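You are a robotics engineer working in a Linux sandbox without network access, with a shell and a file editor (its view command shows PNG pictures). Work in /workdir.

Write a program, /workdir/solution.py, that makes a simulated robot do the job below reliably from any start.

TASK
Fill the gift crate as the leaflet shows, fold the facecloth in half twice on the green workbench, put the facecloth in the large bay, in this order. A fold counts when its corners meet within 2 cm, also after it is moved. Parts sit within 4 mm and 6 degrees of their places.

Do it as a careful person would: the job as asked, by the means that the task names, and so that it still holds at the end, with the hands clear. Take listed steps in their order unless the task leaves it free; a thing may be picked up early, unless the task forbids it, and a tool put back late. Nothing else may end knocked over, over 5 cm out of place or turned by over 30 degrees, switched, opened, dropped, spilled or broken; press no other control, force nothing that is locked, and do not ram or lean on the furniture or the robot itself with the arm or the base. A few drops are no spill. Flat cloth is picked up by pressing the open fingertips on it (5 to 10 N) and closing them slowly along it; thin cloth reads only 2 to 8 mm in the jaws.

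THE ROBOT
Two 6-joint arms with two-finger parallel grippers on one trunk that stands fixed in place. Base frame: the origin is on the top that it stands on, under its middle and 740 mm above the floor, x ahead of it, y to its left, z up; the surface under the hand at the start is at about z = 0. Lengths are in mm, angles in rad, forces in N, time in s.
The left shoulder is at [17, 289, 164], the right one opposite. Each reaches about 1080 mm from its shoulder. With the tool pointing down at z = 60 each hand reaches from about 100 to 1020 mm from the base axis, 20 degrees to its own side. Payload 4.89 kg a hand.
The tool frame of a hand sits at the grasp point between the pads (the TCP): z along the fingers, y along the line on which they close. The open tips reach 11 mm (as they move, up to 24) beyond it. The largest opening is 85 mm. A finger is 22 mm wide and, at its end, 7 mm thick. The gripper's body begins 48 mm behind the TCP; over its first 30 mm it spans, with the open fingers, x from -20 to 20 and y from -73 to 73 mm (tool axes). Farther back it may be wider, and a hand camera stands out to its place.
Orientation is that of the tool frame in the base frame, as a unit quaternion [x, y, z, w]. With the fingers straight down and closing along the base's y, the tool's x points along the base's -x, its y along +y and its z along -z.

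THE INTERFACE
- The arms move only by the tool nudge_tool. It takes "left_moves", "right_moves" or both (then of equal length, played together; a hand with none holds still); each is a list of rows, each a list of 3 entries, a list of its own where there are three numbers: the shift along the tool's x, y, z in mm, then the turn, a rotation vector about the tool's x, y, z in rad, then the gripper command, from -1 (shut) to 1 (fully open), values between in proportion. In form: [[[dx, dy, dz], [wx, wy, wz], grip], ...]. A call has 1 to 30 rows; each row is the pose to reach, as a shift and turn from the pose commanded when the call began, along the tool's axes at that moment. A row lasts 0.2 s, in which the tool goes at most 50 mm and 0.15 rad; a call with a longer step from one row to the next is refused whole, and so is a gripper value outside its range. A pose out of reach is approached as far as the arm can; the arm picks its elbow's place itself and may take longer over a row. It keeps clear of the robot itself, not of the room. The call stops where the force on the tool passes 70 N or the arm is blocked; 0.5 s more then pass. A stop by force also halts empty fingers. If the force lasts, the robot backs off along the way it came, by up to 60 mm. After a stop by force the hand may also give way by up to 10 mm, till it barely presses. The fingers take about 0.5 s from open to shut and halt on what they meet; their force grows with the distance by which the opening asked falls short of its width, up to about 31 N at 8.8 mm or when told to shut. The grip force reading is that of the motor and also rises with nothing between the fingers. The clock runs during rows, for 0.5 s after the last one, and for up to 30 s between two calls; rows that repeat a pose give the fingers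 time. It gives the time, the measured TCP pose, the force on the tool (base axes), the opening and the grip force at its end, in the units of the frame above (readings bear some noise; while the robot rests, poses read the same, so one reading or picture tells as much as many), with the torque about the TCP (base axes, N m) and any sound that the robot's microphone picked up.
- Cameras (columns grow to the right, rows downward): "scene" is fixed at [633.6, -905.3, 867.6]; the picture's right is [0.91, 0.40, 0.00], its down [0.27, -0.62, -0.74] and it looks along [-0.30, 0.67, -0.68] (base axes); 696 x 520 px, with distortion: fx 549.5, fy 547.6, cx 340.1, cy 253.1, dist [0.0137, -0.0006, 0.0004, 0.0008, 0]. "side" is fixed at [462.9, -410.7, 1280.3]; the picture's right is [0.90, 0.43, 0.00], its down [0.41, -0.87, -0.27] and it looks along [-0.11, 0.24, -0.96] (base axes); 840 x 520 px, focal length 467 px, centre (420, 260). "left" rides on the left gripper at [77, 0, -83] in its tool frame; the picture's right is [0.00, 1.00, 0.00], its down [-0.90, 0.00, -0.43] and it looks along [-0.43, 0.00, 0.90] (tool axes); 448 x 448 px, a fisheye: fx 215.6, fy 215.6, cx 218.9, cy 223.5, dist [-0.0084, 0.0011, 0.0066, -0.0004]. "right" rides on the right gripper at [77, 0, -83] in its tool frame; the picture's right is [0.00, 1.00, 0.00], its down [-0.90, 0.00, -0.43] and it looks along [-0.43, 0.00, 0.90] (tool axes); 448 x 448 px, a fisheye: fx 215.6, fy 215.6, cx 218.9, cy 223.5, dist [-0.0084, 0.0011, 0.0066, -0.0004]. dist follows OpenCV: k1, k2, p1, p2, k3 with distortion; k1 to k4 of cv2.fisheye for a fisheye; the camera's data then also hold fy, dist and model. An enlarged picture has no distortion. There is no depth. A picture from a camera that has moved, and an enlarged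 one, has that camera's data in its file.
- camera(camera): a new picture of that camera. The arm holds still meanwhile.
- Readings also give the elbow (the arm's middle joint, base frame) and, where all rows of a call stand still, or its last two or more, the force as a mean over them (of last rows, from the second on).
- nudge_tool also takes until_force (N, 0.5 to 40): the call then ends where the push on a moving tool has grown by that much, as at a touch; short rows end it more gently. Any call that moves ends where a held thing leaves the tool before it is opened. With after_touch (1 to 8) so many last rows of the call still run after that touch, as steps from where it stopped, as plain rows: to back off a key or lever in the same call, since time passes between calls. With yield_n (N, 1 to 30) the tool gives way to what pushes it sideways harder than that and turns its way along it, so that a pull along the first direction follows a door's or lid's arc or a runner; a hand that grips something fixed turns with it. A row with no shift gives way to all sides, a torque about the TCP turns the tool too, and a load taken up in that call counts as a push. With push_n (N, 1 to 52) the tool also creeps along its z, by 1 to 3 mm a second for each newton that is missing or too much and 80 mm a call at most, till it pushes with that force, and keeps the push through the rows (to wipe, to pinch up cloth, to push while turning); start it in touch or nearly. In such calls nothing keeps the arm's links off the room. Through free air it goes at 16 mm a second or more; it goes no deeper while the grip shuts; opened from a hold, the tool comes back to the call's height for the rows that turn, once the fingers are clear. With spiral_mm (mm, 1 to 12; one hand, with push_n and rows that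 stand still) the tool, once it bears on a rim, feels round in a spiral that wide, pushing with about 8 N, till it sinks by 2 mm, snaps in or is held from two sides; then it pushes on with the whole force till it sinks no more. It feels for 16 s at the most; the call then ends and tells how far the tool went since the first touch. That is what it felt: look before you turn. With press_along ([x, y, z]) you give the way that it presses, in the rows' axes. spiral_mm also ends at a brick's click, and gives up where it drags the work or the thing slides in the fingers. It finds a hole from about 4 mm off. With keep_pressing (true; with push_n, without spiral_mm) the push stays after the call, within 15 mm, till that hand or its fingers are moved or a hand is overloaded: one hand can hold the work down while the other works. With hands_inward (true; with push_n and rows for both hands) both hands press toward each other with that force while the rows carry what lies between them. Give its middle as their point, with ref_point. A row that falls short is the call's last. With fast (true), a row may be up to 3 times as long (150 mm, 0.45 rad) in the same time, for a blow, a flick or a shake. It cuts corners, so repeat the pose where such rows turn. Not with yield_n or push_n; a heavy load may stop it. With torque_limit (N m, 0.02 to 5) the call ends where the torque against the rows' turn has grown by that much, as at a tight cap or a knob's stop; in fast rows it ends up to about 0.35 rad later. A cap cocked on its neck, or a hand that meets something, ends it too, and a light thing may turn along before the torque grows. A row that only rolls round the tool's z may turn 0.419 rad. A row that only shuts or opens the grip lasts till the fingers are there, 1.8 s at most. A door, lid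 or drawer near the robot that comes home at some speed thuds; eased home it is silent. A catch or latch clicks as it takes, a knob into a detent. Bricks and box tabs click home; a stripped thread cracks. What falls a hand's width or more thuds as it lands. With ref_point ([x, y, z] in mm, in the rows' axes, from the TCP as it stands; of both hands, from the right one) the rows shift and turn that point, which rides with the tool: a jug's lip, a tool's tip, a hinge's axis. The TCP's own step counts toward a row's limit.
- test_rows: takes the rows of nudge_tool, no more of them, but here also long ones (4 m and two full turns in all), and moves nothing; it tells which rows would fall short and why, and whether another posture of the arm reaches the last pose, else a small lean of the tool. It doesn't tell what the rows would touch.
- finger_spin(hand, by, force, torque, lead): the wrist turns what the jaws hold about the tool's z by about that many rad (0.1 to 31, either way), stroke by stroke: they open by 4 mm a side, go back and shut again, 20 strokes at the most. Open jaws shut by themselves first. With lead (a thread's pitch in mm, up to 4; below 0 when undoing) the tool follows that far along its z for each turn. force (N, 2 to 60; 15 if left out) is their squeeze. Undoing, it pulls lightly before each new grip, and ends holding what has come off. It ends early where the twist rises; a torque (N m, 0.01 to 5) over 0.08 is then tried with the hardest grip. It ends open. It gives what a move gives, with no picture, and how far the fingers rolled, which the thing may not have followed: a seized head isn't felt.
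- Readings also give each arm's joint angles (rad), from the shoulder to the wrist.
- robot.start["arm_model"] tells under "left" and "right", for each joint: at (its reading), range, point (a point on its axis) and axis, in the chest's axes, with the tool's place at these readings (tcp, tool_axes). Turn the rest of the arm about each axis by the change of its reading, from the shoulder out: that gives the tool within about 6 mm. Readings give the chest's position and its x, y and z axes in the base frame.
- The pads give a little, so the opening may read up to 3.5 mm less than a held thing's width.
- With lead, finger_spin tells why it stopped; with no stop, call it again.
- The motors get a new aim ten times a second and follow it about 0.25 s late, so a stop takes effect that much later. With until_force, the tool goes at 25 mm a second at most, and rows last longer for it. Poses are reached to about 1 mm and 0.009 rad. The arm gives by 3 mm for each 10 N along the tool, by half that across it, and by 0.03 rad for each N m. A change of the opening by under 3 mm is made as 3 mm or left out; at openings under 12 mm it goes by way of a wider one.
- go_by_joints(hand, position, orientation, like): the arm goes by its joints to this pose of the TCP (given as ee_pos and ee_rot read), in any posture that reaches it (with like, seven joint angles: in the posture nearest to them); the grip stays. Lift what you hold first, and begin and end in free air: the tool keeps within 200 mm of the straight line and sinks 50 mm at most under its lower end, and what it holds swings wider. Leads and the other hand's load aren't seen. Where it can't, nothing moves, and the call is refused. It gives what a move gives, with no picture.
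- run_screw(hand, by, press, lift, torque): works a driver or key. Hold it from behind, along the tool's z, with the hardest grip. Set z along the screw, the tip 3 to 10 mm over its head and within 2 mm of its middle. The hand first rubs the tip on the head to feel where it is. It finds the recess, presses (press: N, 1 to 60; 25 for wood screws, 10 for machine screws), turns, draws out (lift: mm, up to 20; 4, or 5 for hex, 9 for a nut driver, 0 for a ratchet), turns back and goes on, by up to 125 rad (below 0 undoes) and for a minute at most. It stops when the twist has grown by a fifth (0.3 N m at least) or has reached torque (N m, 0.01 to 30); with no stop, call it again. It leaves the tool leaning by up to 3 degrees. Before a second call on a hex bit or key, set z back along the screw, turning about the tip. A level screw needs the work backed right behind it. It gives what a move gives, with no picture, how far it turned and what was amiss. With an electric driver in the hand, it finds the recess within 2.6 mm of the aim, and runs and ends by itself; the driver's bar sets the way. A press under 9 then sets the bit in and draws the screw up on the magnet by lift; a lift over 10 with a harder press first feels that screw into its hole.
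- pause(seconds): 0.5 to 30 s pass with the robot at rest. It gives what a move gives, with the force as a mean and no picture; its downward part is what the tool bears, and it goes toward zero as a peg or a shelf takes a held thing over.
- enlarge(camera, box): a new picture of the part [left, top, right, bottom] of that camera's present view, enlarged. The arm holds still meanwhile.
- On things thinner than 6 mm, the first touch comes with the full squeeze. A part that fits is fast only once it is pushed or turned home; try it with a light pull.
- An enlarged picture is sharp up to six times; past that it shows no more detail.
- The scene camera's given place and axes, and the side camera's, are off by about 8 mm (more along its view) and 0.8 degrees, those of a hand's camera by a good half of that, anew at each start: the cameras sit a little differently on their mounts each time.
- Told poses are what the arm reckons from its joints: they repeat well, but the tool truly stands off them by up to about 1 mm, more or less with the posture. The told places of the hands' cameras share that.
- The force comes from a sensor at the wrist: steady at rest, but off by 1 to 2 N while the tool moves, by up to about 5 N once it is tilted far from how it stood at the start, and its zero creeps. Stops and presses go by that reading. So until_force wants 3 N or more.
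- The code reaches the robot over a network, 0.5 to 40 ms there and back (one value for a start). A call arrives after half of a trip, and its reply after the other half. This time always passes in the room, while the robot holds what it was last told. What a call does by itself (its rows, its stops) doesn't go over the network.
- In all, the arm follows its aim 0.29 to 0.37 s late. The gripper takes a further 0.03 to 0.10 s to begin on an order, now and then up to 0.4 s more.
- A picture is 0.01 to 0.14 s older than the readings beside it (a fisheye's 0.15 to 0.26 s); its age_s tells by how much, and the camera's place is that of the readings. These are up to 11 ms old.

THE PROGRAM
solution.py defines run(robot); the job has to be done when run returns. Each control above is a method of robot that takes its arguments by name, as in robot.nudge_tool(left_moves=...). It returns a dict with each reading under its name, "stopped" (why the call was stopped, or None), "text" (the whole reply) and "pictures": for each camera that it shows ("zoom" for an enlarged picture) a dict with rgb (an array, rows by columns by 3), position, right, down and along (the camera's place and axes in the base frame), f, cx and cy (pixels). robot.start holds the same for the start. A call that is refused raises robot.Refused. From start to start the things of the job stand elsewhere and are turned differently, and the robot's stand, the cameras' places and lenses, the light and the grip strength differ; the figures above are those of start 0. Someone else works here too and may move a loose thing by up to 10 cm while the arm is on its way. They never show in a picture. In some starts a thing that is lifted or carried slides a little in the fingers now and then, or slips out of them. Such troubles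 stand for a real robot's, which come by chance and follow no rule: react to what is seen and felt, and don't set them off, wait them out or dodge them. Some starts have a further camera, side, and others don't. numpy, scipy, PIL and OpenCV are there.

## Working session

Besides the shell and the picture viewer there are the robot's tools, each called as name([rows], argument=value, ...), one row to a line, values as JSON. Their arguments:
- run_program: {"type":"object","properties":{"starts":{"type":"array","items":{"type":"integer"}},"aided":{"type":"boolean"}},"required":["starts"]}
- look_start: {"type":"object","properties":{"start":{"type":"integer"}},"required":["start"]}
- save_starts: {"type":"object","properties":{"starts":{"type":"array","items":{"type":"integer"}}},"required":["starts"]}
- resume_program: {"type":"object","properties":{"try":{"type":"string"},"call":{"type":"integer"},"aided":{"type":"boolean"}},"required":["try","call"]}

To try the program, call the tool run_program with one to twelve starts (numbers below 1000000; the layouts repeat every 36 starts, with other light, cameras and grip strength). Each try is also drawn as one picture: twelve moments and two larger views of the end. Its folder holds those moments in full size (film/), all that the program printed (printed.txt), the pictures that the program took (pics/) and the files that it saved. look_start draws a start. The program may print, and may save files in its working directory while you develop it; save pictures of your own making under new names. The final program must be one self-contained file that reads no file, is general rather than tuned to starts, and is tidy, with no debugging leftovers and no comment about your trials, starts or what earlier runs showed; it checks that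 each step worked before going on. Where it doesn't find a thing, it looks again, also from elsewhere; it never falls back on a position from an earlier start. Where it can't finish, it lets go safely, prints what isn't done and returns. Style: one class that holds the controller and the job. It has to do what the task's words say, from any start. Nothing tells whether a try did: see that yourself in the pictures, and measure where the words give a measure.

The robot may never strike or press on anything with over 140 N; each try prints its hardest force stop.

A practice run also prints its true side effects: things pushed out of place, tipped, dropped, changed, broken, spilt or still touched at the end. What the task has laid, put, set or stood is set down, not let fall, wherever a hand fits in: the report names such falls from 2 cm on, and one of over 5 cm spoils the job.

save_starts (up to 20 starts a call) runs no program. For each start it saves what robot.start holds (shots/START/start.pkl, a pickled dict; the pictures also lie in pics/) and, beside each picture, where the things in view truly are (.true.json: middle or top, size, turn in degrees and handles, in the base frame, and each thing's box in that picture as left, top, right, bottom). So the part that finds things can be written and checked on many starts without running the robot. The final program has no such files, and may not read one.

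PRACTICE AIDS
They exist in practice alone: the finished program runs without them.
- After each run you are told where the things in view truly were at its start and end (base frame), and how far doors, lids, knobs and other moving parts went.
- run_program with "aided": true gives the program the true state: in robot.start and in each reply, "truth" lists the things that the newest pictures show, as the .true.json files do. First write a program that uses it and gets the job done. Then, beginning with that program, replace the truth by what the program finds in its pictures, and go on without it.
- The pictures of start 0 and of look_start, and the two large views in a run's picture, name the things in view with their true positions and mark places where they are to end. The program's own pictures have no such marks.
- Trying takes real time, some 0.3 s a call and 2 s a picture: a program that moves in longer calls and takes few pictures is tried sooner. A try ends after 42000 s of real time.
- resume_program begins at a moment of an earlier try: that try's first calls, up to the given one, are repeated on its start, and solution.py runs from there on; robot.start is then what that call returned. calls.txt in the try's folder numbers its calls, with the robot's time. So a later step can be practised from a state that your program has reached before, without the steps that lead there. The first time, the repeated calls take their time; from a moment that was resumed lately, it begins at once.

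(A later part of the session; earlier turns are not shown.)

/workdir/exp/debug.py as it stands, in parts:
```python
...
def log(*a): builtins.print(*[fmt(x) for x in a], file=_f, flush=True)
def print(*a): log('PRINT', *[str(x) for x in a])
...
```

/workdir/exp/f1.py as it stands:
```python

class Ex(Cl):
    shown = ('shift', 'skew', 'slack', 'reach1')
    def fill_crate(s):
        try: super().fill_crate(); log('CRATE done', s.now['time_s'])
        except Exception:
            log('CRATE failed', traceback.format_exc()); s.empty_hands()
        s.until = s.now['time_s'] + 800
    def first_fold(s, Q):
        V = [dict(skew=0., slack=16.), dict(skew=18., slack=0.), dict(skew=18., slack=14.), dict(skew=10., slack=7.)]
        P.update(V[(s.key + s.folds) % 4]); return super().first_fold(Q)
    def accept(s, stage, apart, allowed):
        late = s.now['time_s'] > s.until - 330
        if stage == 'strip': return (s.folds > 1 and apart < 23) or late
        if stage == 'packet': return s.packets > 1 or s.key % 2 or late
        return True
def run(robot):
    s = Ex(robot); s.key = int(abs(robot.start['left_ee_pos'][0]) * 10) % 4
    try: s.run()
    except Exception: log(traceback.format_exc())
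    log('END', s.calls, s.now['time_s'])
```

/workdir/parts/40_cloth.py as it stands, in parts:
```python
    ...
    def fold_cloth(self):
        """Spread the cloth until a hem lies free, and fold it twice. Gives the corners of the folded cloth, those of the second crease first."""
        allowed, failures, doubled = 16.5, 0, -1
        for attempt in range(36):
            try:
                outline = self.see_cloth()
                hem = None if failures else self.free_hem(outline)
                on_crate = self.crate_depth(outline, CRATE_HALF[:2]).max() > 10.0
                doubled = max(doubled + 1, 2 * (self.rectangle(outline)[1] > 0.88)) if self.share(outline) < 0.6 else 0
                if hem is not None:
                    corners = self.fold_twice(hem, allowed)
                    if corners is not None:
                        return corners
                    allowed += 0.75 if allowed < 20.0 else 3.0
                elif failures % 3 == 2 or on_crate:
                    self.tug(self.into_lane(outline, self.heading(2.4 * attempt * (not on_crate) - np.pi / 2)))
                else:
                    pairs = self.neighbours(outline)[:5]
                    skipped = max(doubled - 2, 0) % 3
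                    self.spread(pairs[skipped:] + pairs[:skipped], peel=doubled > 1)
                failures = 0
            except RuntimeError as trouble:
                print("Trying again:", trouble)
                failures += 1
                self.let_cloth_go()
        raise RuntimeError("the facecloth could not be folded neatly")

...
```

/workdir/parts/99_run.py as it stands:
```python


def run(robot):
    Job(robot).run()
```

run_program(starts=[1,2,6,7,10,13,17,23,24,25,33,35], aided=true)

```text
start 1: the program ran to its end; ended at 1380 s after 687 calls; force stops 0; side effects: gift orange on the floor; picture: runs/053_start1/film.png
truly, at the start (base frame, mm): pine gift crate middle [558.0, 6.0, 20.0], turned 95.0 degrees; long divider middle [550.0, -183.0, 26.0], turned 180.0 degrees; short divider middle [649.0, -240.0, 26.0], turned 90.0 degrees; short divider middle [583.0, -240.0, 26.0], turned 90.0 degrees; short divider middle [517.0, -240.0, 26.0], turned 90.0 degrees; short divider middle [451.0, -240.0, 26.0], turned 90.0 degrees; pink serum bottle middle [649.0, -472.0, 42.0], turned 16.0 degrees; teal toner flask middle [743.0, -223.0, 48.0], turned -59.0 degrees; orange sun lotion bottle middle [569.0, -469.0, 20.0], turned 175.0 degrees; purple night cream jar middle [413.0, -454.0, 28.0], turned -86.0 degrees; blue cleanser bottle middle [600.0, -310.0, 47.0], turned -180.0 degrees; facecloth middle [524.0, 361.0, 23.0], its own corners [[501.0, 292.0, 3.0], [581.0, 358.0, 3.0], [535.0, 511.0, 3.0], [458.0, 282.0, 3.0]], 30% lying open; green workbench top [350.0, 80.0, 0.0], turned 90.0 degrees; large bay top [585.0, 8.0, 5.0], turned 95.0 degrees; board of gift parts middle [550.0, -280.0, 8.0], turned 90.0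 degrees; gift set leaflet middle [236.0, -42.0, 133.0], turned 76.0 degrees
truly, at the end (base frame, mm): pine gift crate middle [558.0, 6.0, 20.0], turned 95.0 degrees; long divider middle [487.0, 0.0, 23.0], turned -85.0 degrees; short divider middle [456.0, 73.0, 23.0], turned 5.0 degrees; short divider middle [460.0, 23.0, 23.0], turned 5.0 degrees; short divider middle [464.0, -27.0, 23.0], turned 5.0 degrees; short divider middle [469.0, -77.0, 23.0], turned 5.0 degrees; pink serum bottle middle [472.0, -102.0, 47.0], turned 127.0 degrees; teal toner flask middle [466.0, -50.0, 53.0], turned 22.0 degrees; orange sun lotion bottle middle [549.0, -646.0, -720.0], turned 180.0 degrees; purple night cream jar middle [413.0, -454.0, 28.0], turned -86.0 degrees; blue cleanser bottle middle [600.0, -310.0, 47.0], turned -180.0 degrees; facecloth middle [596.0, 12.0, 19.0], its own corners [[525.0, 74.0, 19.0], [535.0, 96.0, 14.0], [506.0, 84.0, 8.0], [629.0, -45.0, 57.0]], 27% lying open; green workbench top [350.0, 80.0, 0.0], turned 90.0 degrees; large bay top [585.0, 8.0, 5.0], turned 95.0 degrees; board of gift parts middle [550.0, -280.0, 8.0], turned 90.0 degrees

start 2: the program ran to its end; ended at 97 s after 46 calls; force stops 0; side effects: none; picture: runs/053_start2/film.png
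truly, at the start (base frame, mm): pine gift crate middle [516.0, -31.0, 20.0], turned 78.0 degrees; long divider middle [500.0, -233.0, 26.0], turned 180.0 degrees; short divider middle [599.0, -290.0, 26.0], turned 90.0 degrees; short divider middle [533.0, -290.0, 26.0], turned 90.0 degrees; short divider middle [467.0, -290.0, 26.0], turned 90.0 degrees; short divider middle [401.0, -290.0, 26.0], turned 90.0 degrees; pink serum bottle middle [299.0, -336.0, 19.0], turned 94.0 degrees; teal toner flask middle [572.0, -514.0, 48.0], turned 75.0 degrees; orange sun lotion bottle middle [667.0, -449.0, 43.0], turned 83.0 degrees; purple night cream jar middle [572.0, -428.0, 36.0], turned -107.0 degrees; blue cleanser bottle middle [550.0, -360.0, 47.0], turned -180.0 degrees; facecloth middle [513.0, 338.0, 25.0], its own corners [[485.0, 275.0, 6.0], [567.0, 337.0, 3.0], [532.0, 495.0, 3.0], [461.0, 271.0, 3.0]], 29% lying open; green workbench top [300.0, 30.0, 0.0], turned 90.0 degrees; large bay top [542.0, -37.0, 5.0], turned 78.0 degrees; board of gift parts middle [500.0, -330.0, 8.0], turned 90.0 degrees; gift set leaflet middle [189.0, -76.0, 133.0], turned 82.0 degrees
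truly, at the end (base frame, mm): pine gift crate middle [516.0, -31.0, 20.0], turned 78.0 degrees; long divider middle [500.0, -233.0, 26.0], turned 180.0 degrees; short divider middle [599.0, -290.0, 26.0], turned 90.0 degrees; short divider middle [533.0, -290.0, 26.0], turned 90.0 degrees; short divider middle [467.0, -290.0, 26.0], turned 90.0 degrees; short divider middle [401.0, -290.0, 26.0], turned 90.0 degrees; pink serum bottle middle [299.0, -336.0, 19.0], turned 94.0 degrees; teal toner flask middle [572.0, -514.0, 48.0], turned 75.0 degrees; orange sun lotion bottle middle [667.0, -449.0, 43.0], turned 83.0 degrees; purple night cream jar middle [572.0, -428.0, 36.0], turned -107.0 degrees; blue cleanser bottle middle [550.0, -360.0, 47.0], turned -180.0 degrees; facecloth middle [513.0, 338.0, 25.0], its own corners [[485.0, 275.0, 6.0], [567.0, 337.0, 3.0], [532.0, 495.0, 3.0], [461.0, 271.0, 3.0]], 29% lying open; green workbench top [300.0, 30.0, 0.0], turned 90.0 degrees; large bay top [542.0, -37.0, 5.0], turned 78.0 degrees; gift set leaflet middle [189.0, -76.0, 133.0], turned 82.0 degrees

start 6: the program ran to its end; ended at 1045 s after 597 calls; force stops 0; side effects: none; picture: runs/053_start6/film.png
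truly, at the start (base frame, mm): pine gift crate middle [504.0, -104.0, 20.0], turned 86.0 degrees; long divider middle [500.0, -283.0, 26.0], turned 180.0 degrees; short divider middle [599.0, -340.0, 26.0], turned 90.0 degrees; short divider middle [533.0, -340.0, 26.0], turned 90.0 degrees; short divider middle [467.0, -340.0, 26.0], turned 90.0 degrees; short divider middle [401.0, -340.0, 26.0], turned 90.0 degrees; pink serum bottle middle [668.0, -370.0, 42.0], turned 120.0 degrees; teal toner flask middle [322.0, -400.0, 48.0], turned 125.0 degrees; orange sun lotion bottle middle [521.0, -542.0, 43.0], turned 10.0 degrees; purple night cream jar middle [624.0, -566.0, 28.0], turned 119.0 degrees; blue cleanser bottle middle [550.0, -410.0, 47.0], turned 180.0 degrees; facecloth middle [480.0, 242.0, 26.0], its own corners [[452.0, 177.0, 3.0], [529.0, 251.0, 3.0], [489.0, 391.0, 3.0], [441.0, 177.0, 3.0]], 27% lying open; green workbench top [300.0, -20.0, 0.0], turned 90.0 degrees; large bay top [531.0, -106.0, 5.0], turned 86.0 degrees
truly, at the end (base frame, mm): pine gift crate middle [506.0, -101.0, 20.0], turned 86.0 degrees; long divider middle [435.0, -96.0, 23.0], turned -94.0 degrees; short divider middle [416.0, -19.0, 23.0], turned 176.0 degrees; short divider middle [412.0, -69.0, 23.0], turned 176.0 degrees; short divider middle [408.0, -119.0, 23.0], turned 176.0 degrees; short divider middle [404.0, -169.0, 23.0], turned 175.0 degrees; pink serum bottle middle [403.0, -193.0, 47.0], turned -148.0 degrees; teal toner flask middle [407.0, -145.0, 53.0], turned -120.0 degrees; orange sun lotion bottle middle [411.0, -95.0, 48.0], turned 131.0 degrees; purple night cream jar middle [413.0, -46.0, 33.0], turned -136.0 degrees; blue cleanser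 bottle middle [417.0, 4.0, 44.0], turned -85.0 degrees; facecloth middle [538.0, -92.0, 18.0], its own corners [[455.0, -29.0, 18.0], [470.0, -14.0, 16.0], [481.0, -27.0, 14.0], [467.0, -26.0, 8.0]], 28% lying open; green workbench top [300.0, -20.0, 0.0], turned 90.0 degrees; large bay top [533.0, -103.0, 5.0], turned 86.0 degrees; board of gift parts middle [500.0, -380.0, 8.0], turned 90.0 degrees

start 7: the program ran to its end; ended at 1292 s after 655 calls; force stops 0; side effects: none; picture: runs/053_start7/film.png
truly, at the start (base frame, mm): pine gift crate middle [570.0, 10.0, 20.0], turned 92.0 degrees; long divider middle [727.0, -286.0, 18.0], turned 84.0 degrees; short divider middle [649.0, -240.0, 26.0], turned 90.0 degrees; short divider middle [583.0, -240.0, 26.0], turned 90.0 degrees; short divider middle [517.0, -240.0, 26.0], turned 90.0 degrees; short divider middle [451.0, -240.0, 26.0], turned 90.0 degrees; pink serum bottle middle [340.0, -444.0, 42.0], turned 54.0 degrees; teal toner flask middle [310.0, -355.0, 48.0], turned -76.0 degrees; orange sun lotion bottle middle [673.0, -312.0, 51.0], turned -95.0 degrees; purple night cream jar middle [609.0, -380.0, 36.0], turned 4.0 degrees; blue cleanser bottle middle [600.0, -310.0, 47.0], turned 180.0 degrees; facecloth middle [551.0, 316.0, 25.0], its own corners [[522.0, 258.0, 3.0], [604.0, 315.0, 3.0], [568.0, 466.0, 3.0], [501.0, 255.0, 3.0]], 29% lying open; green workbench top [350.0, 80.0, 0.0], turned 90.0 degrees; large bay top [597.0, 11.0, 5.0], turned 92.0 degrees; board of gift parts middle [550.0, -280.0, 8.0], turned 90.0 degrees
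truly, at the end (base frame, mm): pine gift crate middle [570.0, 9.0, 20.0], turned 93.0 degrees; long divider middle [498.0, 5.0, 23.0], turned -87.0 degrees; short divider middle [472.0, 29.0, 23.0], turned -177.0 degrees; short divider middle [470.0, 79.0, 23.0], turned 2.0 degrees; short divider middle [474.0, -21.0, 23.0], turned 3.0 degrees; short divider middle [477.0, -71.0, 23.0], turned 3.0 degrees; pink serum bottle middle [479.0, -95.0, 47.0], turned 172.0 degrees; teal toner flask middle [475.0, -45.0, 53.0], turned -151.0 degrees; orange sun lotion bottle middle [474.0, 5.0, 48.0], turned -10.0 degrees; purple night cream jar middle [471.0, 53.0, 33.0], turned 148.0 degrees; blue cleanser bottle middle [468.0, 104.0, 44.0], turned -88.0 degrees; facecloth middle [600.0, 10.0, 19.0], its own corners [[519.0, 66.0, 8.0], [524.0, 80.0, 24.0], [523.0, 78.0, 18.0], [530.0, 66.0, 14.0]], 27% lying open; green workbench top [350.0, 80.0, 0.0], turned 90.0 degrees; large bay top [597.0, 10.0, 5.0], turned 93.0 degrees; board of gift parts middle [550.0, -280.0, 8.0], turned 90.0 degrees

start 10: the program ran to its end; ended at 110 s after 37 calls; force stops 0; side effects: none; picture: runs/053_start10/film.png
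truly, at the start (base frame, mm): pine gift crate middle [568.0, -4.0, 20.0], turned 92.0 degrees; long divider middle [550.0, -183.0, 26.0], turned 180.0 degrees; short divider middle [649.0, -240.0, 26.0], turned 90.0 degrees; short divider middle [583.0, -240.0, 26.0], turned 90.0 degrees; short divider middle [517.0, -240.0, 26.0], turned 90.0 degrees; short divider middle [451.0, -240.0, 26.0], turned 90.0 degrees; pink serum bottle middle [309.0, -291.0, 42.0], turned -103.0 degrees; teal toner flask middle [353.0, -440.0, 48.0], turned -94.0 degrees; orange sun lotion bottle middle [530.0, -466.0, 20.0], turned 177.0 degrees; purple night cream jar middle [456.0, -443.0, 21.0], turned -1.0 degrees; blue cleanser bottle middle [600.0, -310.0, 47.0], turned 180.0 degrees; facecloth middle [581.0, 328.0, 23.0], its own corners [[520.0, 277.0, 3.0], [619.0, 304.0, 3.0], [641.0, 460.0, 3.0], [464.0, 312.0, 3.0]], 31% lying open; green workbench top [350.0, 80.0, 0.0], turned 90.0 degrees; large bay top [595.0, -3.0, 5.0], turned 92.0 degrees; board of gift parts middle [550.0, -280.0, 8.0], turned 90.0 degrees; gift set leaflet middle [227.0, -20.0, 133.0], turned 71.0 degrees
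truly, at the end (base frame, mm): pine gift crate middle [568.0, -4.0, 20.0], turned 92.0 degrees; long divider middle [550.0, -183.0, 26.0], turned 180.0 degrees; short divider middle [649.0, -240.0, 26.0], turned 90.0 degrees; short divider middle [583.0, -240.0, 26.0], turned 90.0 degrees; short divider middle [517.0, -240.0, 26.0], turned 90.0 degrees; short divider middle [451.0, -240.0, 26.0], turned 90.0 degrees; pink serum bottle middle [309.0, -291.0, 42.0], turned -103.0 degrees; teal toner flask middle [353.0, -440.0, 48.0], turned -94.0 degrees; orange sun lotion bottle middle [530.0, -466.0, 20.0], turned 177.0 degrees; purple night cream jar middle [456.0, -443.0, 21.0], turned -1.0 degrees; blue cleanser bottle middle [600.0, -310.0, 47.0], turned 180.0 degrees; facecloth middle [581.0, 328.0, 23.0], its own corners [[520.0, 277.0, 3.0], [619.0, 304.0, 3.0], [641.0, 460.0, 3.0], [464.0, 312.0, 3.0]], 31% lying open; green workbench top [350.0, 80.0, 0.0], turned 90.0 degrees; large bay top [595.0, -3.0, 5.0], turned 92.0 degrees; board of gift parts middle [550.0, -280.0, 8.0], turned 90.0 degrees

start 13: the program ran to its end; ended at 889 s after 412 calls; force stops 0; side effects: none; picture: runs/053_start13/film.png
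truly, at the start (base frame, mm): pine gift crate middle [569.0, 7.0, 20.0], turned 86.0 degrees; long divider middle [712.0, -335.0, 18.0], turned 97.0 degrees; short divider middle [649.0, -240.0, 26.0], turned 90.0 degrees; short divider middle [583.0, -240.0, 26.0], turned 90.0 degrees; short divider middle [517.0, -240.0, 26.0], turned 90.0 degrees; short divider middle [451.0, -240.0, 26.0], turned 90.0 degrees; pink serum bottle middle [358.0, -455.0, 42.0], turned -145.0 degrees; teal toner flask middle [390.0, -267.0, 48.0], turned -16.0 degrees; orange sun lotion bottle middle [353.0, -385.0, 43.0], turned -86.0 degrees; purple night cream jar middle [533.0, -386.0, 36.0], turned 26.0 degrees; blue cleanser bottle middle [600.0, -310.0, 47.0], turned -180.0 degrees; facecloth middle [558.0, 339.0, 23.0], its own corners [[534.0, 273.0, 3.0], [615.0, 329.0, 3.0], [590.0, 486.0, 3.0], [476.0, 270.0, 4.0]], 30% lying open; green workbench top [350.0, 80.0, 0.0], turned 90.0 degrees; large bay top [596.0, 5.0, 5.0], turned 86.0 degrees; board of gift parts middle [550.0, -280.0, 8.0], turned 90.0 degrees
truly, at the end (base frame, mm): pine gift crate middle [568.0, 7.0, 20.0], turned 86.0 degrees; long divider middle [497.0, 12.0, 23.0], turned -94.0 degrees; short divider middle [471.0, -11.0, 23.0], turned -4.0 degrees; short divider middle [474.0, 39.0, 23.0], turned -4.0 degrees; short divider middle [467.0, -61.0, 23.0], turned -4.0 degrees; short divider middle [451.0, -240.0, 26.0], turned 90.0 degrees; pink serum bottle middle [358.0, -455.0, 42.0], turned -145.0 degrees; teal toner flask middle [390.0, -267.0, 48.0], turned -16.0 degrees; orange sun lotion bottle middle [353.0, -385.0, 43.0], turned -86.0 degrees; purple night cream jar middle [533.0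, -386.0, 36.0], turned 26.0 degrees; blue cleanser bottle middle [600.0, -310.0, 47.0], turned -180.0 degrees; facecloth middle [599.0, 14.0, 19.0], its own corners [[532.0, 80.0, 35.0], [533.0, 89.0, 21.0], [538.0, 88.0, 15.0], [538.0, 98.0, 9.0]], 25% lying open; green workbench top [350.0, 80.0, 0.0], turned 90.0 degrees; large bay top [595.0, 5.0, 5.0], turned 86.0 degrees

start 17: the program ran to its end; ended at 1385 s after 635 calls; force stops 1, the hardest at 70 N; side effects: none; picture: runs/053_start17/film.png
truly, at the start (base frame, mm): pine gift crate middle [562.0, -142.0, 20.0], turned 87.0 degrees; long divider middle [476.0, -608.0, 18.0], turned 162.0 degrees; short divider middle [649.0, -390.0, 26.0], turned 90.0 degrees; short divider middle [583.0, -390.0, 26.0], turned 90.0 degrees; short divider middle [517.0, -390.0, 26.0], turned 90.0 degrees; short divider middle [451.0, -390.0, 26.0], turned 90.0 degrees; pink serum bottle middle [319.0, -455.0, 42.0], turned 150.0 degrees; teal toner flask middle [669.0, -625.0, 48.0], turned -161.0 degrees; orange sun lotion bottle middle [658.0, -450.0, 51.0], turned -174.0 degrees; purple night cream jar middle [500.0, -460.0, 36.0], turned 180.0 degrees; blue cleanser bottle middle [600.0, -460.0, 47.0], turned 180.0 degrees; facecloth middle [530.0, 206.0, 24.0], its own corners [[522.0, 131.0, 3.0], [588.0, 218.0, 3.0], [510.0, 361.0, 3.0], [496.0, 124.0, 3.0]], 30% lying open; green workbench top [350.0, -70.0, 0.0], turned 90.0 degrees; large bay top [589.0, -143.0, 5.0], turned 87.0 degrees; board of gift parts middle [550.0, -430.0, 8.0], turned 90.0 degrees; gift set leaflet middle [268.0, -194.0, 133.0], turned 93.0 degrees
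truly, at the end (base frame, mm): pine gift crate middle [562.0, -141.0, 20.0], turned 87.0 degrees; long divider middle [491.0, -137.0, 23.0], turned -93.0 degrees; short divider middle [648.0, -379.0, 10.0], turned 93.0 degrees; short divider middle [462.0, -210.0, 23.0], turned 177.0 degrees; short divider middle [467.0, -110.0, 23.0], turned 176.0 degrees; short divider middle [464.0, -160.0, 23.0], turned 177.0 degrees; pink serum bottle middle [319.0, -455.0, 42.0], turned 150.0 degrees; teal toner flask middle [669.0, -625.0, 48.0], turned -161.0 degrees; orange sun lotion bottle middle [658.0, -480.0, 51.0], turned -178.0 degrees; purple night cream jar middle [500.0, -475.0, 36.0], turned 174.0 degrees; blue cleanser bottle middle [599.0, -485.0, 47.0], turned 174.0 degrees; facecloth middle [592.0, -140.0, 19.0], its own corners [[511.0, -67.0, 27.0], [526.0, -63.0, 18.0], [533.0, -74.0, 14.0], [520.0, -75.0, 10.0]], 27% lying open; green workbench top [350.0, -70.0, 0.0], turned 90.0 degrees; large bay top [589.0, -142.0, 5.0], turned 87.0 degrees; board of gift parts middle [552.0, -450.0, 8.0], turned 84.0 degrees

start 23: the program ran to its end; ended at 1400 s after 684 calls; force stops 2, the hardest at 87 N; side effects: gift crate is still touched; picture: runs/053_start23/film.png
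truly, at the start (base frame, mm): pine gift crate middle [490.0, 40.0, 20.0], turned 90.0 degrees; long divider middle [662.0, -228.0, 18.0], turned 82.0 degrees; short divider middle [599.0, -190.0, 26.0], turned 90.0 degrees; short divider middle [533.0, -190.0, 26.0], turned 90.0 degrees; short divider middle [467.0, -190.0, 26.0], turned 90.0 degrees; short divider middle [401.0, -190.0, 26.0], turned 90.0 degrees; pink serum bottle middle [480.0, -280.0, 50.0], turned -142.0 degrees; teal toner flask middle [578.0, -321.0, 56.0], turned -42.0 degrees; orange sun lotion bottle middle [340.0, -242.0, 43.0], turned 106.0 degrees; purple night cream jar middle [517.0, -407.0, 28.0], turned -27.0 degrees; blue cleanser bottle middle [550.0, -260.0, 47.0], turned 180.0 degrees; facecloth middle [470.0, 445.0, 24.0], its own corners [[417.0, 398.0, 3.0], [514.0, 417.0, 3.0], [558.0, 570.0, 3.0], [409.0, 404.0, 3.0]], 29% lying open; green workbench top [300.0, 130.0, 0.0], turned 90.0 degrees; large bay top [517.0, 40.0, 5.0], turned 90.0 degrees; board of gift parts middle [500.0, -230.0, 8.0], turned 90.0 degrees; gift set leaflet middle [185.0, -14.0, 133.0], turned 94.0 degrees
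truly, at the end (base frame, mm): pine gift crate middle [215.0, 234.0, 20.0], turned -28.0 degrees; long divider middle [248.0, 298.0, 23.0], turned -28.0 degrees; short divider middle [238.0, 332.0, 23.0], turned -119.0 degrees; short divider middle [194.0, 355.0, 23.0], turned -119.0 degrees; short divider middle [326.0, 284.0, 23.0], turned 61.0 degrees; short divider middle [283.0, 308.0, 23.0], turned -119.0 degrees; pink serum bottle middle [178.0, 368.0, 47.0], turned -151.0 degrees; teal toner flask middle [220.0, 344.0, 53.0], turned -57.0 degrees; orange sun lotion bottle middle [262.0, 316.0, 48.0], turned 72.0 degrees; purple night cream jar middle [305.0, 298.0, 33.0], turned -37.0 degrees; blue cleanser bottle middle [343.0, 271.0, 44.0], turned 144.0 degrees; facecloth middle [422.0, 373.0, 10.0], its own corners [[380.0, 496.0, 9.0], [410.0, 232.0, 38.0], [559.0, 235.0, 3.0], [532.0, 531.0, 3.0]], 72% lying open; green workbench top [300.0, 130.0, 0.0], turned 90.0 degrees; large bay top [202.0, 210.0, 5.0], turned -28.0 degrees; gift set leaflet middle [194.0, -149.0, 133.0], turned 103.0 degrees

start 24: the program ran to its end; ended at 1020 s after 485 calls; force stops 0; side effects: none; picture: runs/053_start24/film.png
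truly, at the start (base frame, mm): pine gift crate middle [540.0, -10.0, 20.0], turned 90.0 degrees; long divider middle [550.0, -183.0, 26.0], turned 180.0 degrees; short divider middle [649.0, -240.0, 26.0], turned 90.0 degrees; short divider middle [583.0, -240.0, 26.0], turned 90.0 degrees; short divider middle [517.0, -240.0, 26.0], turned 90.0 degrees; short divider middle [451.0, -240.0, 26.0], turned 90.0 degrees; pink serum bottle middle [708.0, -371.0, 42.0], turned -160.0 degrees; teal toner flask middle [713.0, -221.0, 48.0], turned 0.0 degrees; orange sun lotion bottle middle [663.0, -440.0, 43.0], turned -53.0 degrees; purple night cream jar middle [378.0, -456.0, 28.0], turned 125.0 degrees; blue cleanser bottle middle [600.0, -310.0, 47.0], turned -180.0 degrees; facecloth middle [454.0, 352.0, 24.0], its own corners [[447.0, 275.0, 3.0], [510.0, 358.0, 3.0], [438.0, 508.0, 3.0], [423.0, 268.0, 3.0]], 30% lying open; green workbench top [350.0, 80.0, 0.0], turned 90.0 degrees; large bay top [567.0, -10.0, 5.0], turned 90.0 degrees; board of gift parts middle [550.0, -280.0, 8.0], turned 90.0 degrees; gift set leaflet middle [238.0, -45.0, 133.0], turned 108.0 degrees
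truly, at the end (base frame, mm): pine gift crate middle [540.0, -10.0, 20.0], turned 90.0 degrees; long divider middle [469.0, -10.0, 23.0], turned -90.0 degrees; short divider middle [649.0, -240.0, 26.0], turned 90.0 degrees; short divider middle [443.0, 15.0, 23.0], turned 0.0 degrees; short divider middle [443.0, -35.0, 23.0], turned 0.0 degrees; short divider middle [443.0, -85.0, 23.0], turned 0.0 degrees; pink serum bottle middle [708.0, -371.0, 42.0], turned -160.0 degrees; teal toner flask middle [713.0, -221.0, 48.0], turned 0.0 degrees; orange sun lotion bottle middle [663.0, -440.0, 43.0], turned -53.0 degrees; purple night cream jar middle [378.0, -456.0, 28.0], turned 125.0 degrees; blue cleanser bottle middle [600.0, -310.0, 47.0], turned -180.0 degrees; facecloth middle [573.0, -1.0, 22.0], its own corners [[571.0, 81.0, 24.0], [571.0, 68.0, 19.0], [513.0, 66.0, 8.0], [516.0, 69.0, 39.0]], 23% lying open; green workbench top [350.0, 80.0, 0.0], turned 90.0 degrees; large bay top [567.0, -10.0, 5.0], turned 90.0 degrees

start 25: the program ran to its end; ended at 1547 s after 651 calls; force stops 0; side effects: none; picture: runs/053_start25/film.png
truly, at the start (base frame, mm): pine gift crate middle [511.0, -44.0, 20.0], turned 90.0 degrees; long divider middle [553.0, -515.0, 18.0], turned -19.0 degrees; short divider middle [599.0, -290.0, 26.0], turned 90.0 degrees; short divider middle [533.0, -290.0, 26.0], turned 90.0 degrees; short divider middle [467.0, -290.0, 26.0], turned 90.0 degrees; short divider middle [401.0, -290.0, 26.0], turned 90.0 degrees; pink serum bottle middle [322.0, -355.0, 42.0], turned -130.0 degrees; teal toner flask middle [253.0, -453.0, 48.0], turned -1.0 degrees; orange sun lotion bottle middle [673.0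, -362.0, 43.0], turned -174.0 degrees; purple night cream jar middle [451.0, -419.0, 36.0], turned -63.0 degrees; blue cleanser bottle middle [550.0, -360.0, 47.0], turned 180.0 degrees; facecloth middle [423.0, 347.0, 24.0], its own corners [[392.0, 289.0, 7.0], [480.0, 341.0, 3.0], [455.0, 502.0, 3.0], [370.0, 283.0, 3.0]], 30% lying open; green workbench top [300.0, 30.0, 0.0], turned 90.0 degrees; large bay top [538.0, -44.0, 5.0], turned 90.0 degrees; board of gift parts middle [500.0, -330.0, 8.0], turned 90.0 degrees; gift set leaflet middle [189.0, -101.0, 133.0], turned 90.0 degrees
truly, at the end (base frame, mm): pine gift crate middle [510.0, -41.0, 20.0], turned 90.0 degrees; long divider middle [438.0, -40.0, 23.0], turned 90.0 degrees; short divider middle [414.0, 34.0, 23.0], turned -179.0 degrees; short divider middle [413.0, -16.0, 23.0], turned -180.0 degrees; short divider middle [413.0, -116.0, 23.0], turned 180.0 degrees; short divider middle [413.0, -66.0, 23.0], turned -180.0 degrees; pink serum bottle middle [322.0, -355.0, 42.0], turned -130.0 degrees; teal toner flask middle [253.0, -453.0, 48.0], turned -1.0 degrees; orange sun lotion bottle middle [673.0, -362.0, 43.0], turned -174.0 degrees; purple night cream jar middle [452.0, -419.0, 36.0], turned -63.0 degrees; blue cleanser bottle middle [551.0, -360.0, 47.0], turned 180.0 degrees; facecloth middle [536.0, -36.0, 19.0], its own corners [[461.0, 23.0, 13.0], [466.0, 29.0, 19.0], [465.0, 32.0, 28.0], [465.0, 41.0, 11.0]], 25% lying open; green workbench top [300.0, 30.0, 0.0], turned 90.0 degrees; large bay top [537.0, -41.0, 5.0], turned 90.0 degrees; gift set leaflet middle [186.0, -105.0, 133.0], turned 90.0 degrees; board of gift parts middle [501.0, -330.0, 8.0], turned 90.0 degrees

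start 33: the program ran to its end; ended at 1039 s after 571 calls; force stops 0; side effects: none; picture: runs/053_start33/film.png
truly, at the start (base frame, mm): pine gift crate middle [564.0, -85.0, 20.0], turned 94.0 degrees; long divider middle [721.0, -461.0, 18.0], turned 86.0 degrees; short divider middle [649.0, -340.0, 26.0], turned 90.0 degrees; short divider middle [583.0, -340.0, 26.0], turned 90.0 degrees; short divider middle [517.0, -340.0, 26.0], turned 90.0 degrees; short divider middle [451.0, -340.0, 26.0], turned 90.0 degrees; pink serum bottle middle [506.0, -555.0, 42.0], turned -118.0 degrees; teal toner flask middle [322.0, -396.0, 48.0], turned 30.0 degrees; orange sun lotion bottle middle [664.0, -557.0, 43.0], turned -74.0 degrees; purple night cream jar middle [574.0, -543.0, 28.0], turned -12.0 degrees; blue cleanser bottle middle [600.0, -410.0, 47.0], turned -180.0 degrees; facecloth middle [531.0, 223.0, 25.0], its own corners [[498.0, 165.0, 3.0], [581.0, 219.0, 3.0], [560.0, 377.0, 3.0], [482.0, 161.0, 3.0]], 29% lying open; green workbench top [350.0, -20.0, 0.0], turned 90.0 degrees; large bay top [591.0, -83.0, 5.0], turned 94.0 degrees; board of gift parts middle [550.0, -380.0, 8.0], turned 90.0 degrees; gift set leaflet middle [239.0, -128.0, 133.0], turned 100.0 degrees
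truly, at the end (base frame, mm): pine gift crate middle [563.0, -85.0, 20.0], turned 94.0 degrees; long divider middle [492.0, -90.0, 23.0], turned -86.0 degrees; short divider middle [462.0, -17.0, 23.0], turned -176.0 degrees; short divider middle [465.0, -66.0, 23.0], turned -176.0 degrees; short divider middle [468.0, -116.0, 23.0], turned -176.0 degrees; short divider middle [471.0, -167.0, 23.0], turned -176.0 degrees; pink serum bottle middle [474.0, -191.0, 47.0], turned -6.0 degrees; teal toner flask middle [471.0, -141.0, 53.0], turned 153.0 degrees; orange sun lotion bottle middle [467.0, -90.0, 48.0], turned 39.0 degrees; purple night cream jar middle [464.0, -42.0, 33.0], turned 97.0 degrees; blue cleanser bottle middle [459.0, 8.0, 44.0], turned -71.0 degrees; facecloth middle [595.0, -75.0, 18.0], its own corners [[514.0, -8.0, 14.0], [526.0, -6.0, 9.0], [522.0, -22.0, 8.0], [523.0, -4.0, 30.0]], 26% lying open; green workbench top [350.0, -20.0, 0.0], turned 90.0 degrees; large bay top [590.0, -83.0, 5.0], turned 94.0 degrees; board of gift parts middle [552.0, -380.0, 8.0], turned 90.0 degrees

start 35: the program ran to its end; ended at 1127 s after 637 calls; force stops 0; side effects: none; picture: runs/053_start35/film.png
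truly, at the start (base frame, mm): pine gift crate middle [540.0, -4.0, 20.0], turned 90.0 degrees; long divider middle [407.0, -308.0, 26.0], turned 179.0 degrees; short divider middle [649.0, -240.0, 26.0], turned 90.0 degrees; short divider middle [583.0, -240.0, 26.0], turned 90.0 degrees; short divider middle [517.0, -240.0, 26.0], turned 90.0 degrees; short divider middle [451.0, -240.0, 26.0], turned 90.0 degrees; pink serum bottle middle [338.0, -426.0, 42.0], turned 21.0 degrees; teal toner flask middle [536.0, -412.0, 48.0], turned 172.0 degrees; orange sun lotion bottle middle [368.0, -212.0, 20.0], turned 79.0 degrees; purple night cream jar middle [616.0, -449.0, 28.0], turned -125.0 degrees; blue cleanser bottle middle [600.0, -310.0, 47.0], turned 180.0 degrees; facecloth middle [577.0, 358.0, 24.0], its own corners [[524.0, 307.0, 3.0], [627.0, 333.0, 3.0], [649.0, 490.0, 3.0], [471.0, 324.0, 5.0]], 31% lying open; green workbench top [350.0, 80.0, 0.0], turned 90.0 degrees; large bay top [567.0, -4.0, 5.0], turned 90.0 degrees; board of gift parts middle [550.0, -280.0, 8.0], turned 90.0 degrees; gift set leaflet middle [212.0, -55.0, 133.0], turned 95.0 degrees
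truly, at the end (base frame, mm): pine gift crate middle [540.0, -10.0, 20.0], turned 91.0 degrees; long divider middle [468.0, -11.0, 23.0], turned -89.0 degrees; short divider middle [443.0, 13.0, 23.0], turned 0.0 degrees; short divider middle [444.0, -86.0, 23.0], turned 0.0 degrees; short divider middle [442.0, -36.0, 23.0], turned 0.0 degrees; short divider middle [442.0, 63.0, 23.0], turned 0.0 degrees; pink serum bottle middle [444.0, -111.0, 47.0], turned 147.0 degrees; teal toner flask middle [445.0, -61.0, 53.0], turned -95.0 degrees; orange sun lotion bottle middle [441.0, -10.0, 48.0], turned -5.0 degrees; purple night cream jar middle [442.0, 38.0, 33.0], turned -7.0 degrees; blue cleanser bottle middle [441.0, 88.0, 44.0], turned -87.0 degrees; facecloth middle [570.0, -6.0, 19.0], its own corners [[511.0, 69.0, 18.0], [517.0, 67.0, 14.0], [494.0, 76.0, 9.0], [511.0, 55.0, 28.0]], 26% lying open; green workbench top [350.0, 80.0, 0.0], turned 90.0 degrees; large bay top [567.0, -10.0, 5.0], turned 91.0 degrees; board of gift parts middle [550.0, -280.0, 8.0], turned 90.0 degrees
```

```bash
cd /workdir; for s in 1 2 6 7 10 13 17 23 24 25 33 35; do echo "== $s: $(grep -E '^PRINT|^CRATE|^SOUND|Error' runs/053_start$s/log.txt | grep -v '^ ' | sed 's/^PRINT //; s/Trying again: //; s/the //g' | cut -c1-70 | uniq -c | awk '{$1=$1};1' | tr '\n' ';' | cut -c1-640)"; done
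```

```text
== 1: 1 SOUND 291 heard: thud, thud;1 right arm was stopped: stopped in row 12 (right hand): held thing left;8 orange bottle was not found;1 CRATE failed Traceback (most recent call last):;1 RuntimeError: orange bottle is not in its place;1 The job is done.;
== 2: 1 Stopped: right camera could not be checked against crate;1 Not done: fill crate; fold facecloth and put it in large bay;
== 6: 1 CRATE done 543.5;1 The job is done.;
== 7: 1 there is no room to take short divider;1 SOUND 286 heard: thud;1 right arm was stopped: stopped in row 4 (right hand): held thing left;1 CRATE done 633.1;1 hands cannot take facecloth where it lies;1 The job is done.;
== 10: 1 CRATE failed Traceback (most recent call last):;1 RuntimeError: no clear way for right arm;1 Stopped: there is no room on bench to fold facecloth;1 Not done: fold facecloth and put it in large bay;
== 13: 9 there is no room to take short divider;1 CRATE failed Traceback (most recent call last):;1 RuntimeError: short divider is not in its place;1 hands cannot take facecloth where it lies;1 The job is done.;
== 17: 2 right arm was stopped: stopped in row 4 (right hand): held thing left;1 SOUND 190 heard: thud;1 right arm was stopped: stopped in row 6 (right hand): held thing left;1 short divider is no longer where it was seen;1 fingers met something on their way to short divider;5 fingers did not get short divider;1 there is no room to take short divider;2 fingers did not get short divider;1 CRATE failed Traceback (most recent call last):;1 RuntimeError: short divider is not in its place;1 The job is done.;
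== 23: 1 fingers did not get short divider;1 CRATE done 566.8;1 hands cannot take facecloth where it lies;1 arms were stopped: it cannot get there;1 left arm was stopped: stopped in row 16 (left hand): arm was blocked (;1 fingers do not hold facecloth;4 arms were stopped: it cannot get there;1 TimeoutError: time;
== 24: 3 there is no room to take short divider;1 short divider is no longer where it was seen;5 there is no room to take short divider;1 CRATE failed Traceback (most recent call last):;1 RuntimeError: short divider is not in its place;1 The job is done.;
== 25: 1 short divider slipped out of fingers;8 short divider was not found;1 CRATE failed Traceback (most recent call last):;1 RuntimeError: short divider is not in its place;1 hands cannot take facecloth where it lies;1 facecloth does not lie as it did;1 no clear way for left arm;1 The job is done.;
== 33: 1 CRATE done 481.9;1 The job is done.;
== 35: 1 right arm was stopped: it cannot get there;1 CRATE done 513.8;1 The job is done.;
```

```bash
cd /workdir; for s in 1 2 6 7 10 13 17 23 24 25 33 35; do d=runs/053_start$s; echo $s $(stat -c %y $d/start.pkl $d/log.txt $d/film.png | cut -c12-16 | tr '\n' ' ') $(ls -t $d/state*.pkl | head -1 | xargs stat -c %y | cut -c12-16); done; stat -c %y solution.py; du -sh runs; df -h . | tail -1; head -c 600 runs/053_start6/calls.txt
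```

```text
1 10:38 11:34 00:00 11:34
2 10:39 10:41 00:00 10:40
6 10:39 11:17 00:00 11:17
7 10:38 11:28 00:00 11:28
10 10:39 10:43 00:00 10:41
13 10:39 11:15 00:00 11:15
17 10:38 11:33 00:00 11:32
23 10:38 11:52 00:00 11:48
24 10:38 11:23 00:00 11:23
25 10:38 11:41 00:00 11:40
33 10:39 11:18 00:00 11:18
35 10:39 11:25 00:00 11:25
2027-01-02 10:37:56.317095634 +0000
7.2G	runs
/dev/vda        252G  9.1G   73G  12% /
1 5.7 s go_by_joints
2 7.1 s nudge_tool
3 8.3 s nudge_tool
4 8.3 s camera
5 12.0 s nudge_tool
6 12.0 s enlarge
7 16.7 s nudge_tool
8 19.3 s nudge_tool
9 19.3 s enlarge
10 22.9 s nudge_tool
11 22.9 s enlarge
12 25.8 s nudge_tool
13 25.8 s enlarge
14 28.6 s nudge_tool
15 28.6 s enlarge
16 30.4 s nudge_tool
17 30.4 s enlarge
18 34.1 s nudge_tool
19 34.1 s enlarge
20 38.4 s nudge_tool
21 41.2 s nudge_tool
22 41.2 s enlarge
23 44.8 s nudge_tool
24 44.8 s enlarge
25 47.7 s nudge_tool
26 47.7 s enlarge
27 50.5 s nudge_tool
28 50.5 s enlarge
29 52.5 s nudge_tool
30 52.5 s enlarge
31 55.3 s nudge_tool
```

```bash
cd /workdir/tools; cat > rp.py <<'E'
# rp.py run : cloth stages with measures and truth; offsets are (along near->far, out beyond the hem)
import sys,re,json,glob,itertools,numpy as np
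for run in sorted(glob.glob('/workdir/runs/%s*'%sys.argv[1]),key=lambda r:int(r.split('start')[1].split('_')[0])):
    if len(sys.argv)>2 and run.split('start')[1] not in sys.argv[2:]: continue
    o=[run.split('start')[1]+':']; idx=None; L=open(run+'/log.txt').read().split('\n'); st=False
    for l in L:
        if l.startswith('STAGE'): o.append(l.split()[1][0].upper()+l.split()[1][-1]); st=True
        if l.startswith('RECT'): o.append(l.split()[-1][1:])
        if l.startswith('PRINT') and st and 'done' not in l: o.append('!'+l[20:50])
        if not l.startswith('REPORT'): continue
        r=json.loads(l[7:])
        if r['kind']=='ends' or not r['own']: continue
        K=np.array(r['own'],float); d=r['data']
        if r['kind']=='strip':
            lo,up=np.array(d[0]),np.array(d[1]); al=(lo[1]-lo[0])[:2]; al/=np.linalg.norm(al); out=np.array([al[1],-al[0]])
            f=lambda v:'(%d,%d)'%(round(v[:2]@al),round(v[:2]@out))
            A,D=min(((a,b) for a in range(4) for b in ((a+1)%4,(a-1)%4)),key=lambda p:np.linalg.norm((K[list(p)]-lo)[:,:2],axis=1).sum()+3*K[list(p),2].sum())
            B=[k for k in ((A+1)%4,(A-1)%4) if k!=D][0]; C=6-A-B-D; idx=[A,B,C,D]
            o.append('\n    strip %s true %s%s seen %s%s apart %d stray %d |'%('/'.join('%d'%x for x in r['P'].values()),f(K[B]-K[A]),f(K[C]-K[D]),f(up[0]-lo[0]),f(up[1]-lo[1]),d[2],d[3]))
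        elif idx:
            if r['kind']=='bay': a=r['yaw']; al=np.array([np.sin(a),-np.cos(a)]); out=np.array([al[1],-al[0]])
            o.append('%s %s MAX %d seen %d |'%(r['kind'],''.join(f(K[k]-K[idx[0]]) for k in idx[1:]),max(np.hypot(*(p-q)[:2]) for p,q in itertools.combinations(K,2)),d[1]))
    if st: print(*o)
E
python3 rp.py 053
```

```text
1: .3 Sd .75 F1 .5 
    strip 11/0/16/33 true (-6,-16)(-14,-18) seen (-5,-17)(-8,-26) apart 28 stray 9 | Pl .42 Sd .45 Pl .82 F1 .49 
    strip 11/18/0/33 true (-8,2)(-16,20) seen (-9,1)(-19,25) apart 25 stray 4 | Pl .98 F1 .51 
    strip 11/18/14/33 true (-10,-24)(-24,-6) seen (-11,-24)(-24,-7) apart 26 stray 7 | F2 .25 packet (-13,-25)(9,-13)(136,-118) MAX 180 seen 29 | Ay .26 bay (-10,-30)(11,-18)(136,-116) MAX 178 seen 17 |
6: .27 Sd .74 F1 .49 
    strip 11/10/7/33 true (-7,-12)(-15,5) seen (-7,-12)(-16,4) apart 13 stray 8 | Pl .48 Pl .53 Pl .97 F1 .51 
    strip 11/0/16/33 true (-5,-18)(-17,-14) seen (2,2)(-16,-14) apart 14 stray 3 | F2 .27 packet (-4,-16)(-17,-8)(-8,4) MAX 20 seen 22 | Ay .27 bay (0,-14)(-12,-2)(4,12) MAX 26 seen 24 |
7: .28 Sd .44 Sd .55 Pl .74 Sd .86 F1 .5 
    strip 11/10/7/33 true (-10,-10)(-18,3) seen (-10,-11)(-17,3) apart 15 stray 4 | Pl !the hands cannot take the face .51 Pl .46 Pl .99 F1 .5 
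    strip 11/0/16/33 true (-4,-15)(-23,-5) seen (-3,-14)(-18,-12) apart 14 stray 8 | F2 .26 packet (-4,-14)(-14,-10)(-13,-8) MAX 17 seen 23 | Ay .25 bay (0,-11)(-12,-4)(-14,-5) MAX 15 seen 5 |
13: .3 Sd .78 F1 !the hands cannot take the face .78 Tg .46 Tg .77 Tg .37 Sd .29 Pl .43 Pl .84 F1 .49 
    strip 11/18/14/33 true (-9,-6)(-19,2) seen (-12,-1)(-16,6) apart 12 stray 6 | F2 .25 packet (-9,-5)(-10,1)(-5,-4) MAX 10 seen 23 | Ay .24 bay (10,-1)(9,4)(18,4) MAX 18 seen 17 |
17: .3 Sd .76 F1 .49 
    strip 11/10/7/33 true (-17,-13)(-18,4) seen (-16,-11)(-17,-39) apart 39 stray 6 | Pl .43 Sd .33 Pl .49 Pl .46 Pl .82 F1 .51 
    strip 11/0/16/33 true (-1,-17)(-19,-16) seen (-3,-16)(-18,-12) apart 16 stray 2 | F2 .26 packet (-2,-14)(-15,-10)(-11,1) MAX 18 seen 21 | Ay .26 bay (-2,-13)(-12,-5)(-7,9) MAX 23 seen 2 |
23: .28 Sd .47 Tg .5 Pl .7 Sd .81 F1 .5 
    strip 11/18/0/33 true (-14,-13)(-18,6) seen (-14,-11)(-14,7) apart 17 stray 4 | Pl !the hands cannot take the face .51 Pl .46 Pl !the arms were stopped: it cann .36 Pl !the left arm was stopped: stop .36 Tg .24 Pl !the fingers do not hold the fa .29 Pl !the arms were stopped: it cann .29 Tg .32 Pl !the arms were stopped: it cann .26 Tg .35 Pl !the arms were stopped: it cann .65 Sd !the arms were stopped: it cann
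24: .29 Sd .72 Sd .75 F1 .5 
    strip 11/0/16/33 true (-6,-15)(-14,-4) seen (-5,-15)(-11,-6) apart 15 stray 3 | Pl .46 Pl .45 Pl .47 Pl .94 F1 .48 
    strip 11/18/0/33 true (-13,18)(-20,6) seen (-14,22)(-20,7) apart 26 stray 2 | Pl .88 F1 .44 
    strip 11/18/14/33 true (-7,-48)(-14,-49) seen (-6,-17)(-18,-11) apart 17 stray 9 | F2 .23 packet (-4,-49)(-18,-46)(-3,11) MAX 60 seen 39 | Ay .21 bay (-3,-58)(-16,-58)(-3,-3) MAX 59 seen 22 |
25: .29 Sd .72 Sd .75 F1 !the hands cannot take the face .74 Tg .43 Sd .39 Pl .43 Pl .91 F1 !the facecloth does not lie as  .32 Pl .57 Pl .95 F1 .48 
    strip 11/0/16/33 true (4,10)(-25,-3) seen (1,9)(-20,-3) apart 9 stray 8 | F2 .26 packet (3,10)(-6,2)(-13,3) MAX 17 seen 20 | Ay !no clear way for the left arm .26 Ay .24 bay (18,4)(12,-1)(9,0) MAX 18 seen 8 |
33: .28 Sd .75 F1 .5 
    strip 11/0/16/33 true (-2,-18)(-22,2) seen (-3,-16)(-25,7) apart 16 stray 5 | Pl .49 Pl .6 Pl .61 Sd .76 F1 .5 
    strip 11/18/0/33 true (-14,-8)(-21,13) seen (-14,-6)(-20,11) apart 15 stray 4 | F2 .25 packet (-13,-9)(-13,3)(-14,-10) MAX 16 seen 21 | Ay .25 bay (-16,-5)(-15,7)(-18,-3) MAX 18 seen 9 |
35: .3 Sd .8 F1 .5 
    strip 11/0/16/33 true (-7,-6)(-28,13) seen (-9,-7)(-23,12) apart 12 stray 4 | Pl .48 Pl .51 Pl .56 Pl .99 Sd .9 F1 .5 
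    strip 11/18/0/33 true (-11,-12)(-19,0) seen (-14,-15)(-15,3) apart 20 stray 9 | F2 .26 packet (-12,-11)(-12,-4)(13,-7) MAX 25 seen 29 | Ay .25 bay (9,-23)(7,-17)(21,-17) MAX 27 seen 24 |
```

```bash
cd /workdir
cut -c1-210 runs/053_start2/log.txt | head -30; echo; cut -c1-190 runs/053_start10/log.txt | tail -42 | grep -v "^    \|note v"
```

```text
> overview call 0 t 0.0
   note v1 crate crate@[516.9, -32.9, -5.6] z[-0.0, -0.001, 1.0] yaw-12.2 sup0.90 TRUE [516.0, -31.0, 20.0] yaw 78.0 tilt 0
   note v1 leaflet leaflet@[185.5, -77.3, 5.0] z[-0.001, 0.005, 1.0] yaw-8.0 sup0.68 TRUE [189.0, -76.0, 133.0] yaw 82.0 tilt 0
> calibrate call 3 t 2.6 left
   note v6 crate crate@[517.2, -31.4, -0.0] z[-0.0, -0.0, 1.0] yaw-12.5 sup0.82 TRUE [516.0, -31.0, 20.0] yaw 78.0 tilt 0
> measure_leaflet call 14 t 23.7 left
   note v7 leaflet leaflet@[184.5, -76.3, 0.0] z[0.0, 0.0, 1.0] yaw-8.4 sup0.67 TRUE [189.0, -76.0, 133.0] yaw 82.0 tilt 0
> calibrate call 17 t 29.1 right
  > find_crate_again call 23 t 41.5 right
     note v11 crate crate@[520.6, -35.3, 4.7] z[-0.001, 0.002, 1.0] yaw-12.6 sup0.98 TRUE [516.0, -31.0, 20.0] yaw 78.0 tilt 0
  > find_crate_again call 32 t 61.6 right
     note v15 crate crate@[520.3, -35.0, 4.5] z[-0.001, 0.002, 1.0] yaw-12.4 sup0.98 TRUE [516.0, -31.0, 20.0] yaw 78.0 tilt 0
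  > find_crate_again call 41 t 81.7 right
     note v19 crate crate@[521.9, -35.2, 4.8] z[-0.002, 0.001, 1.0] yaw-12.6 sup0.98 TRUE [516.0, -31.0, 20.0] yaw 78.0 tilt 0
PRINT Stopped: the right camera could not be checked against the crate
PRINT Not done: fill the crate; fold the facecloth and put it in the large bay
END 46 97.0

> make_room call 36 t 75.5 ..
  > slide_leaflet call 36 t 75.5 [221.45, 8.12, -0.34]
CRATE failed Traceback (most recent call last):
  File "solution.py", line 2355, in fill_crate
  File "solution.py", line 2197, in fill_crate
  File "solution.py", line 2305, in g
  File "solution.py", line 1415, in make_room
  File "solution.py", line 2305, in g
  File "solution.py", line 1470, in slide_leaflet
  File "solution.py", line 390, in travel
RuntimeError: no clear way for the right arm

PRINT Stopped: there is no room on the bench to fold the facecloth
PRINT Not done: fold the facecloth and put it in the large bay
END 37 110.3
```

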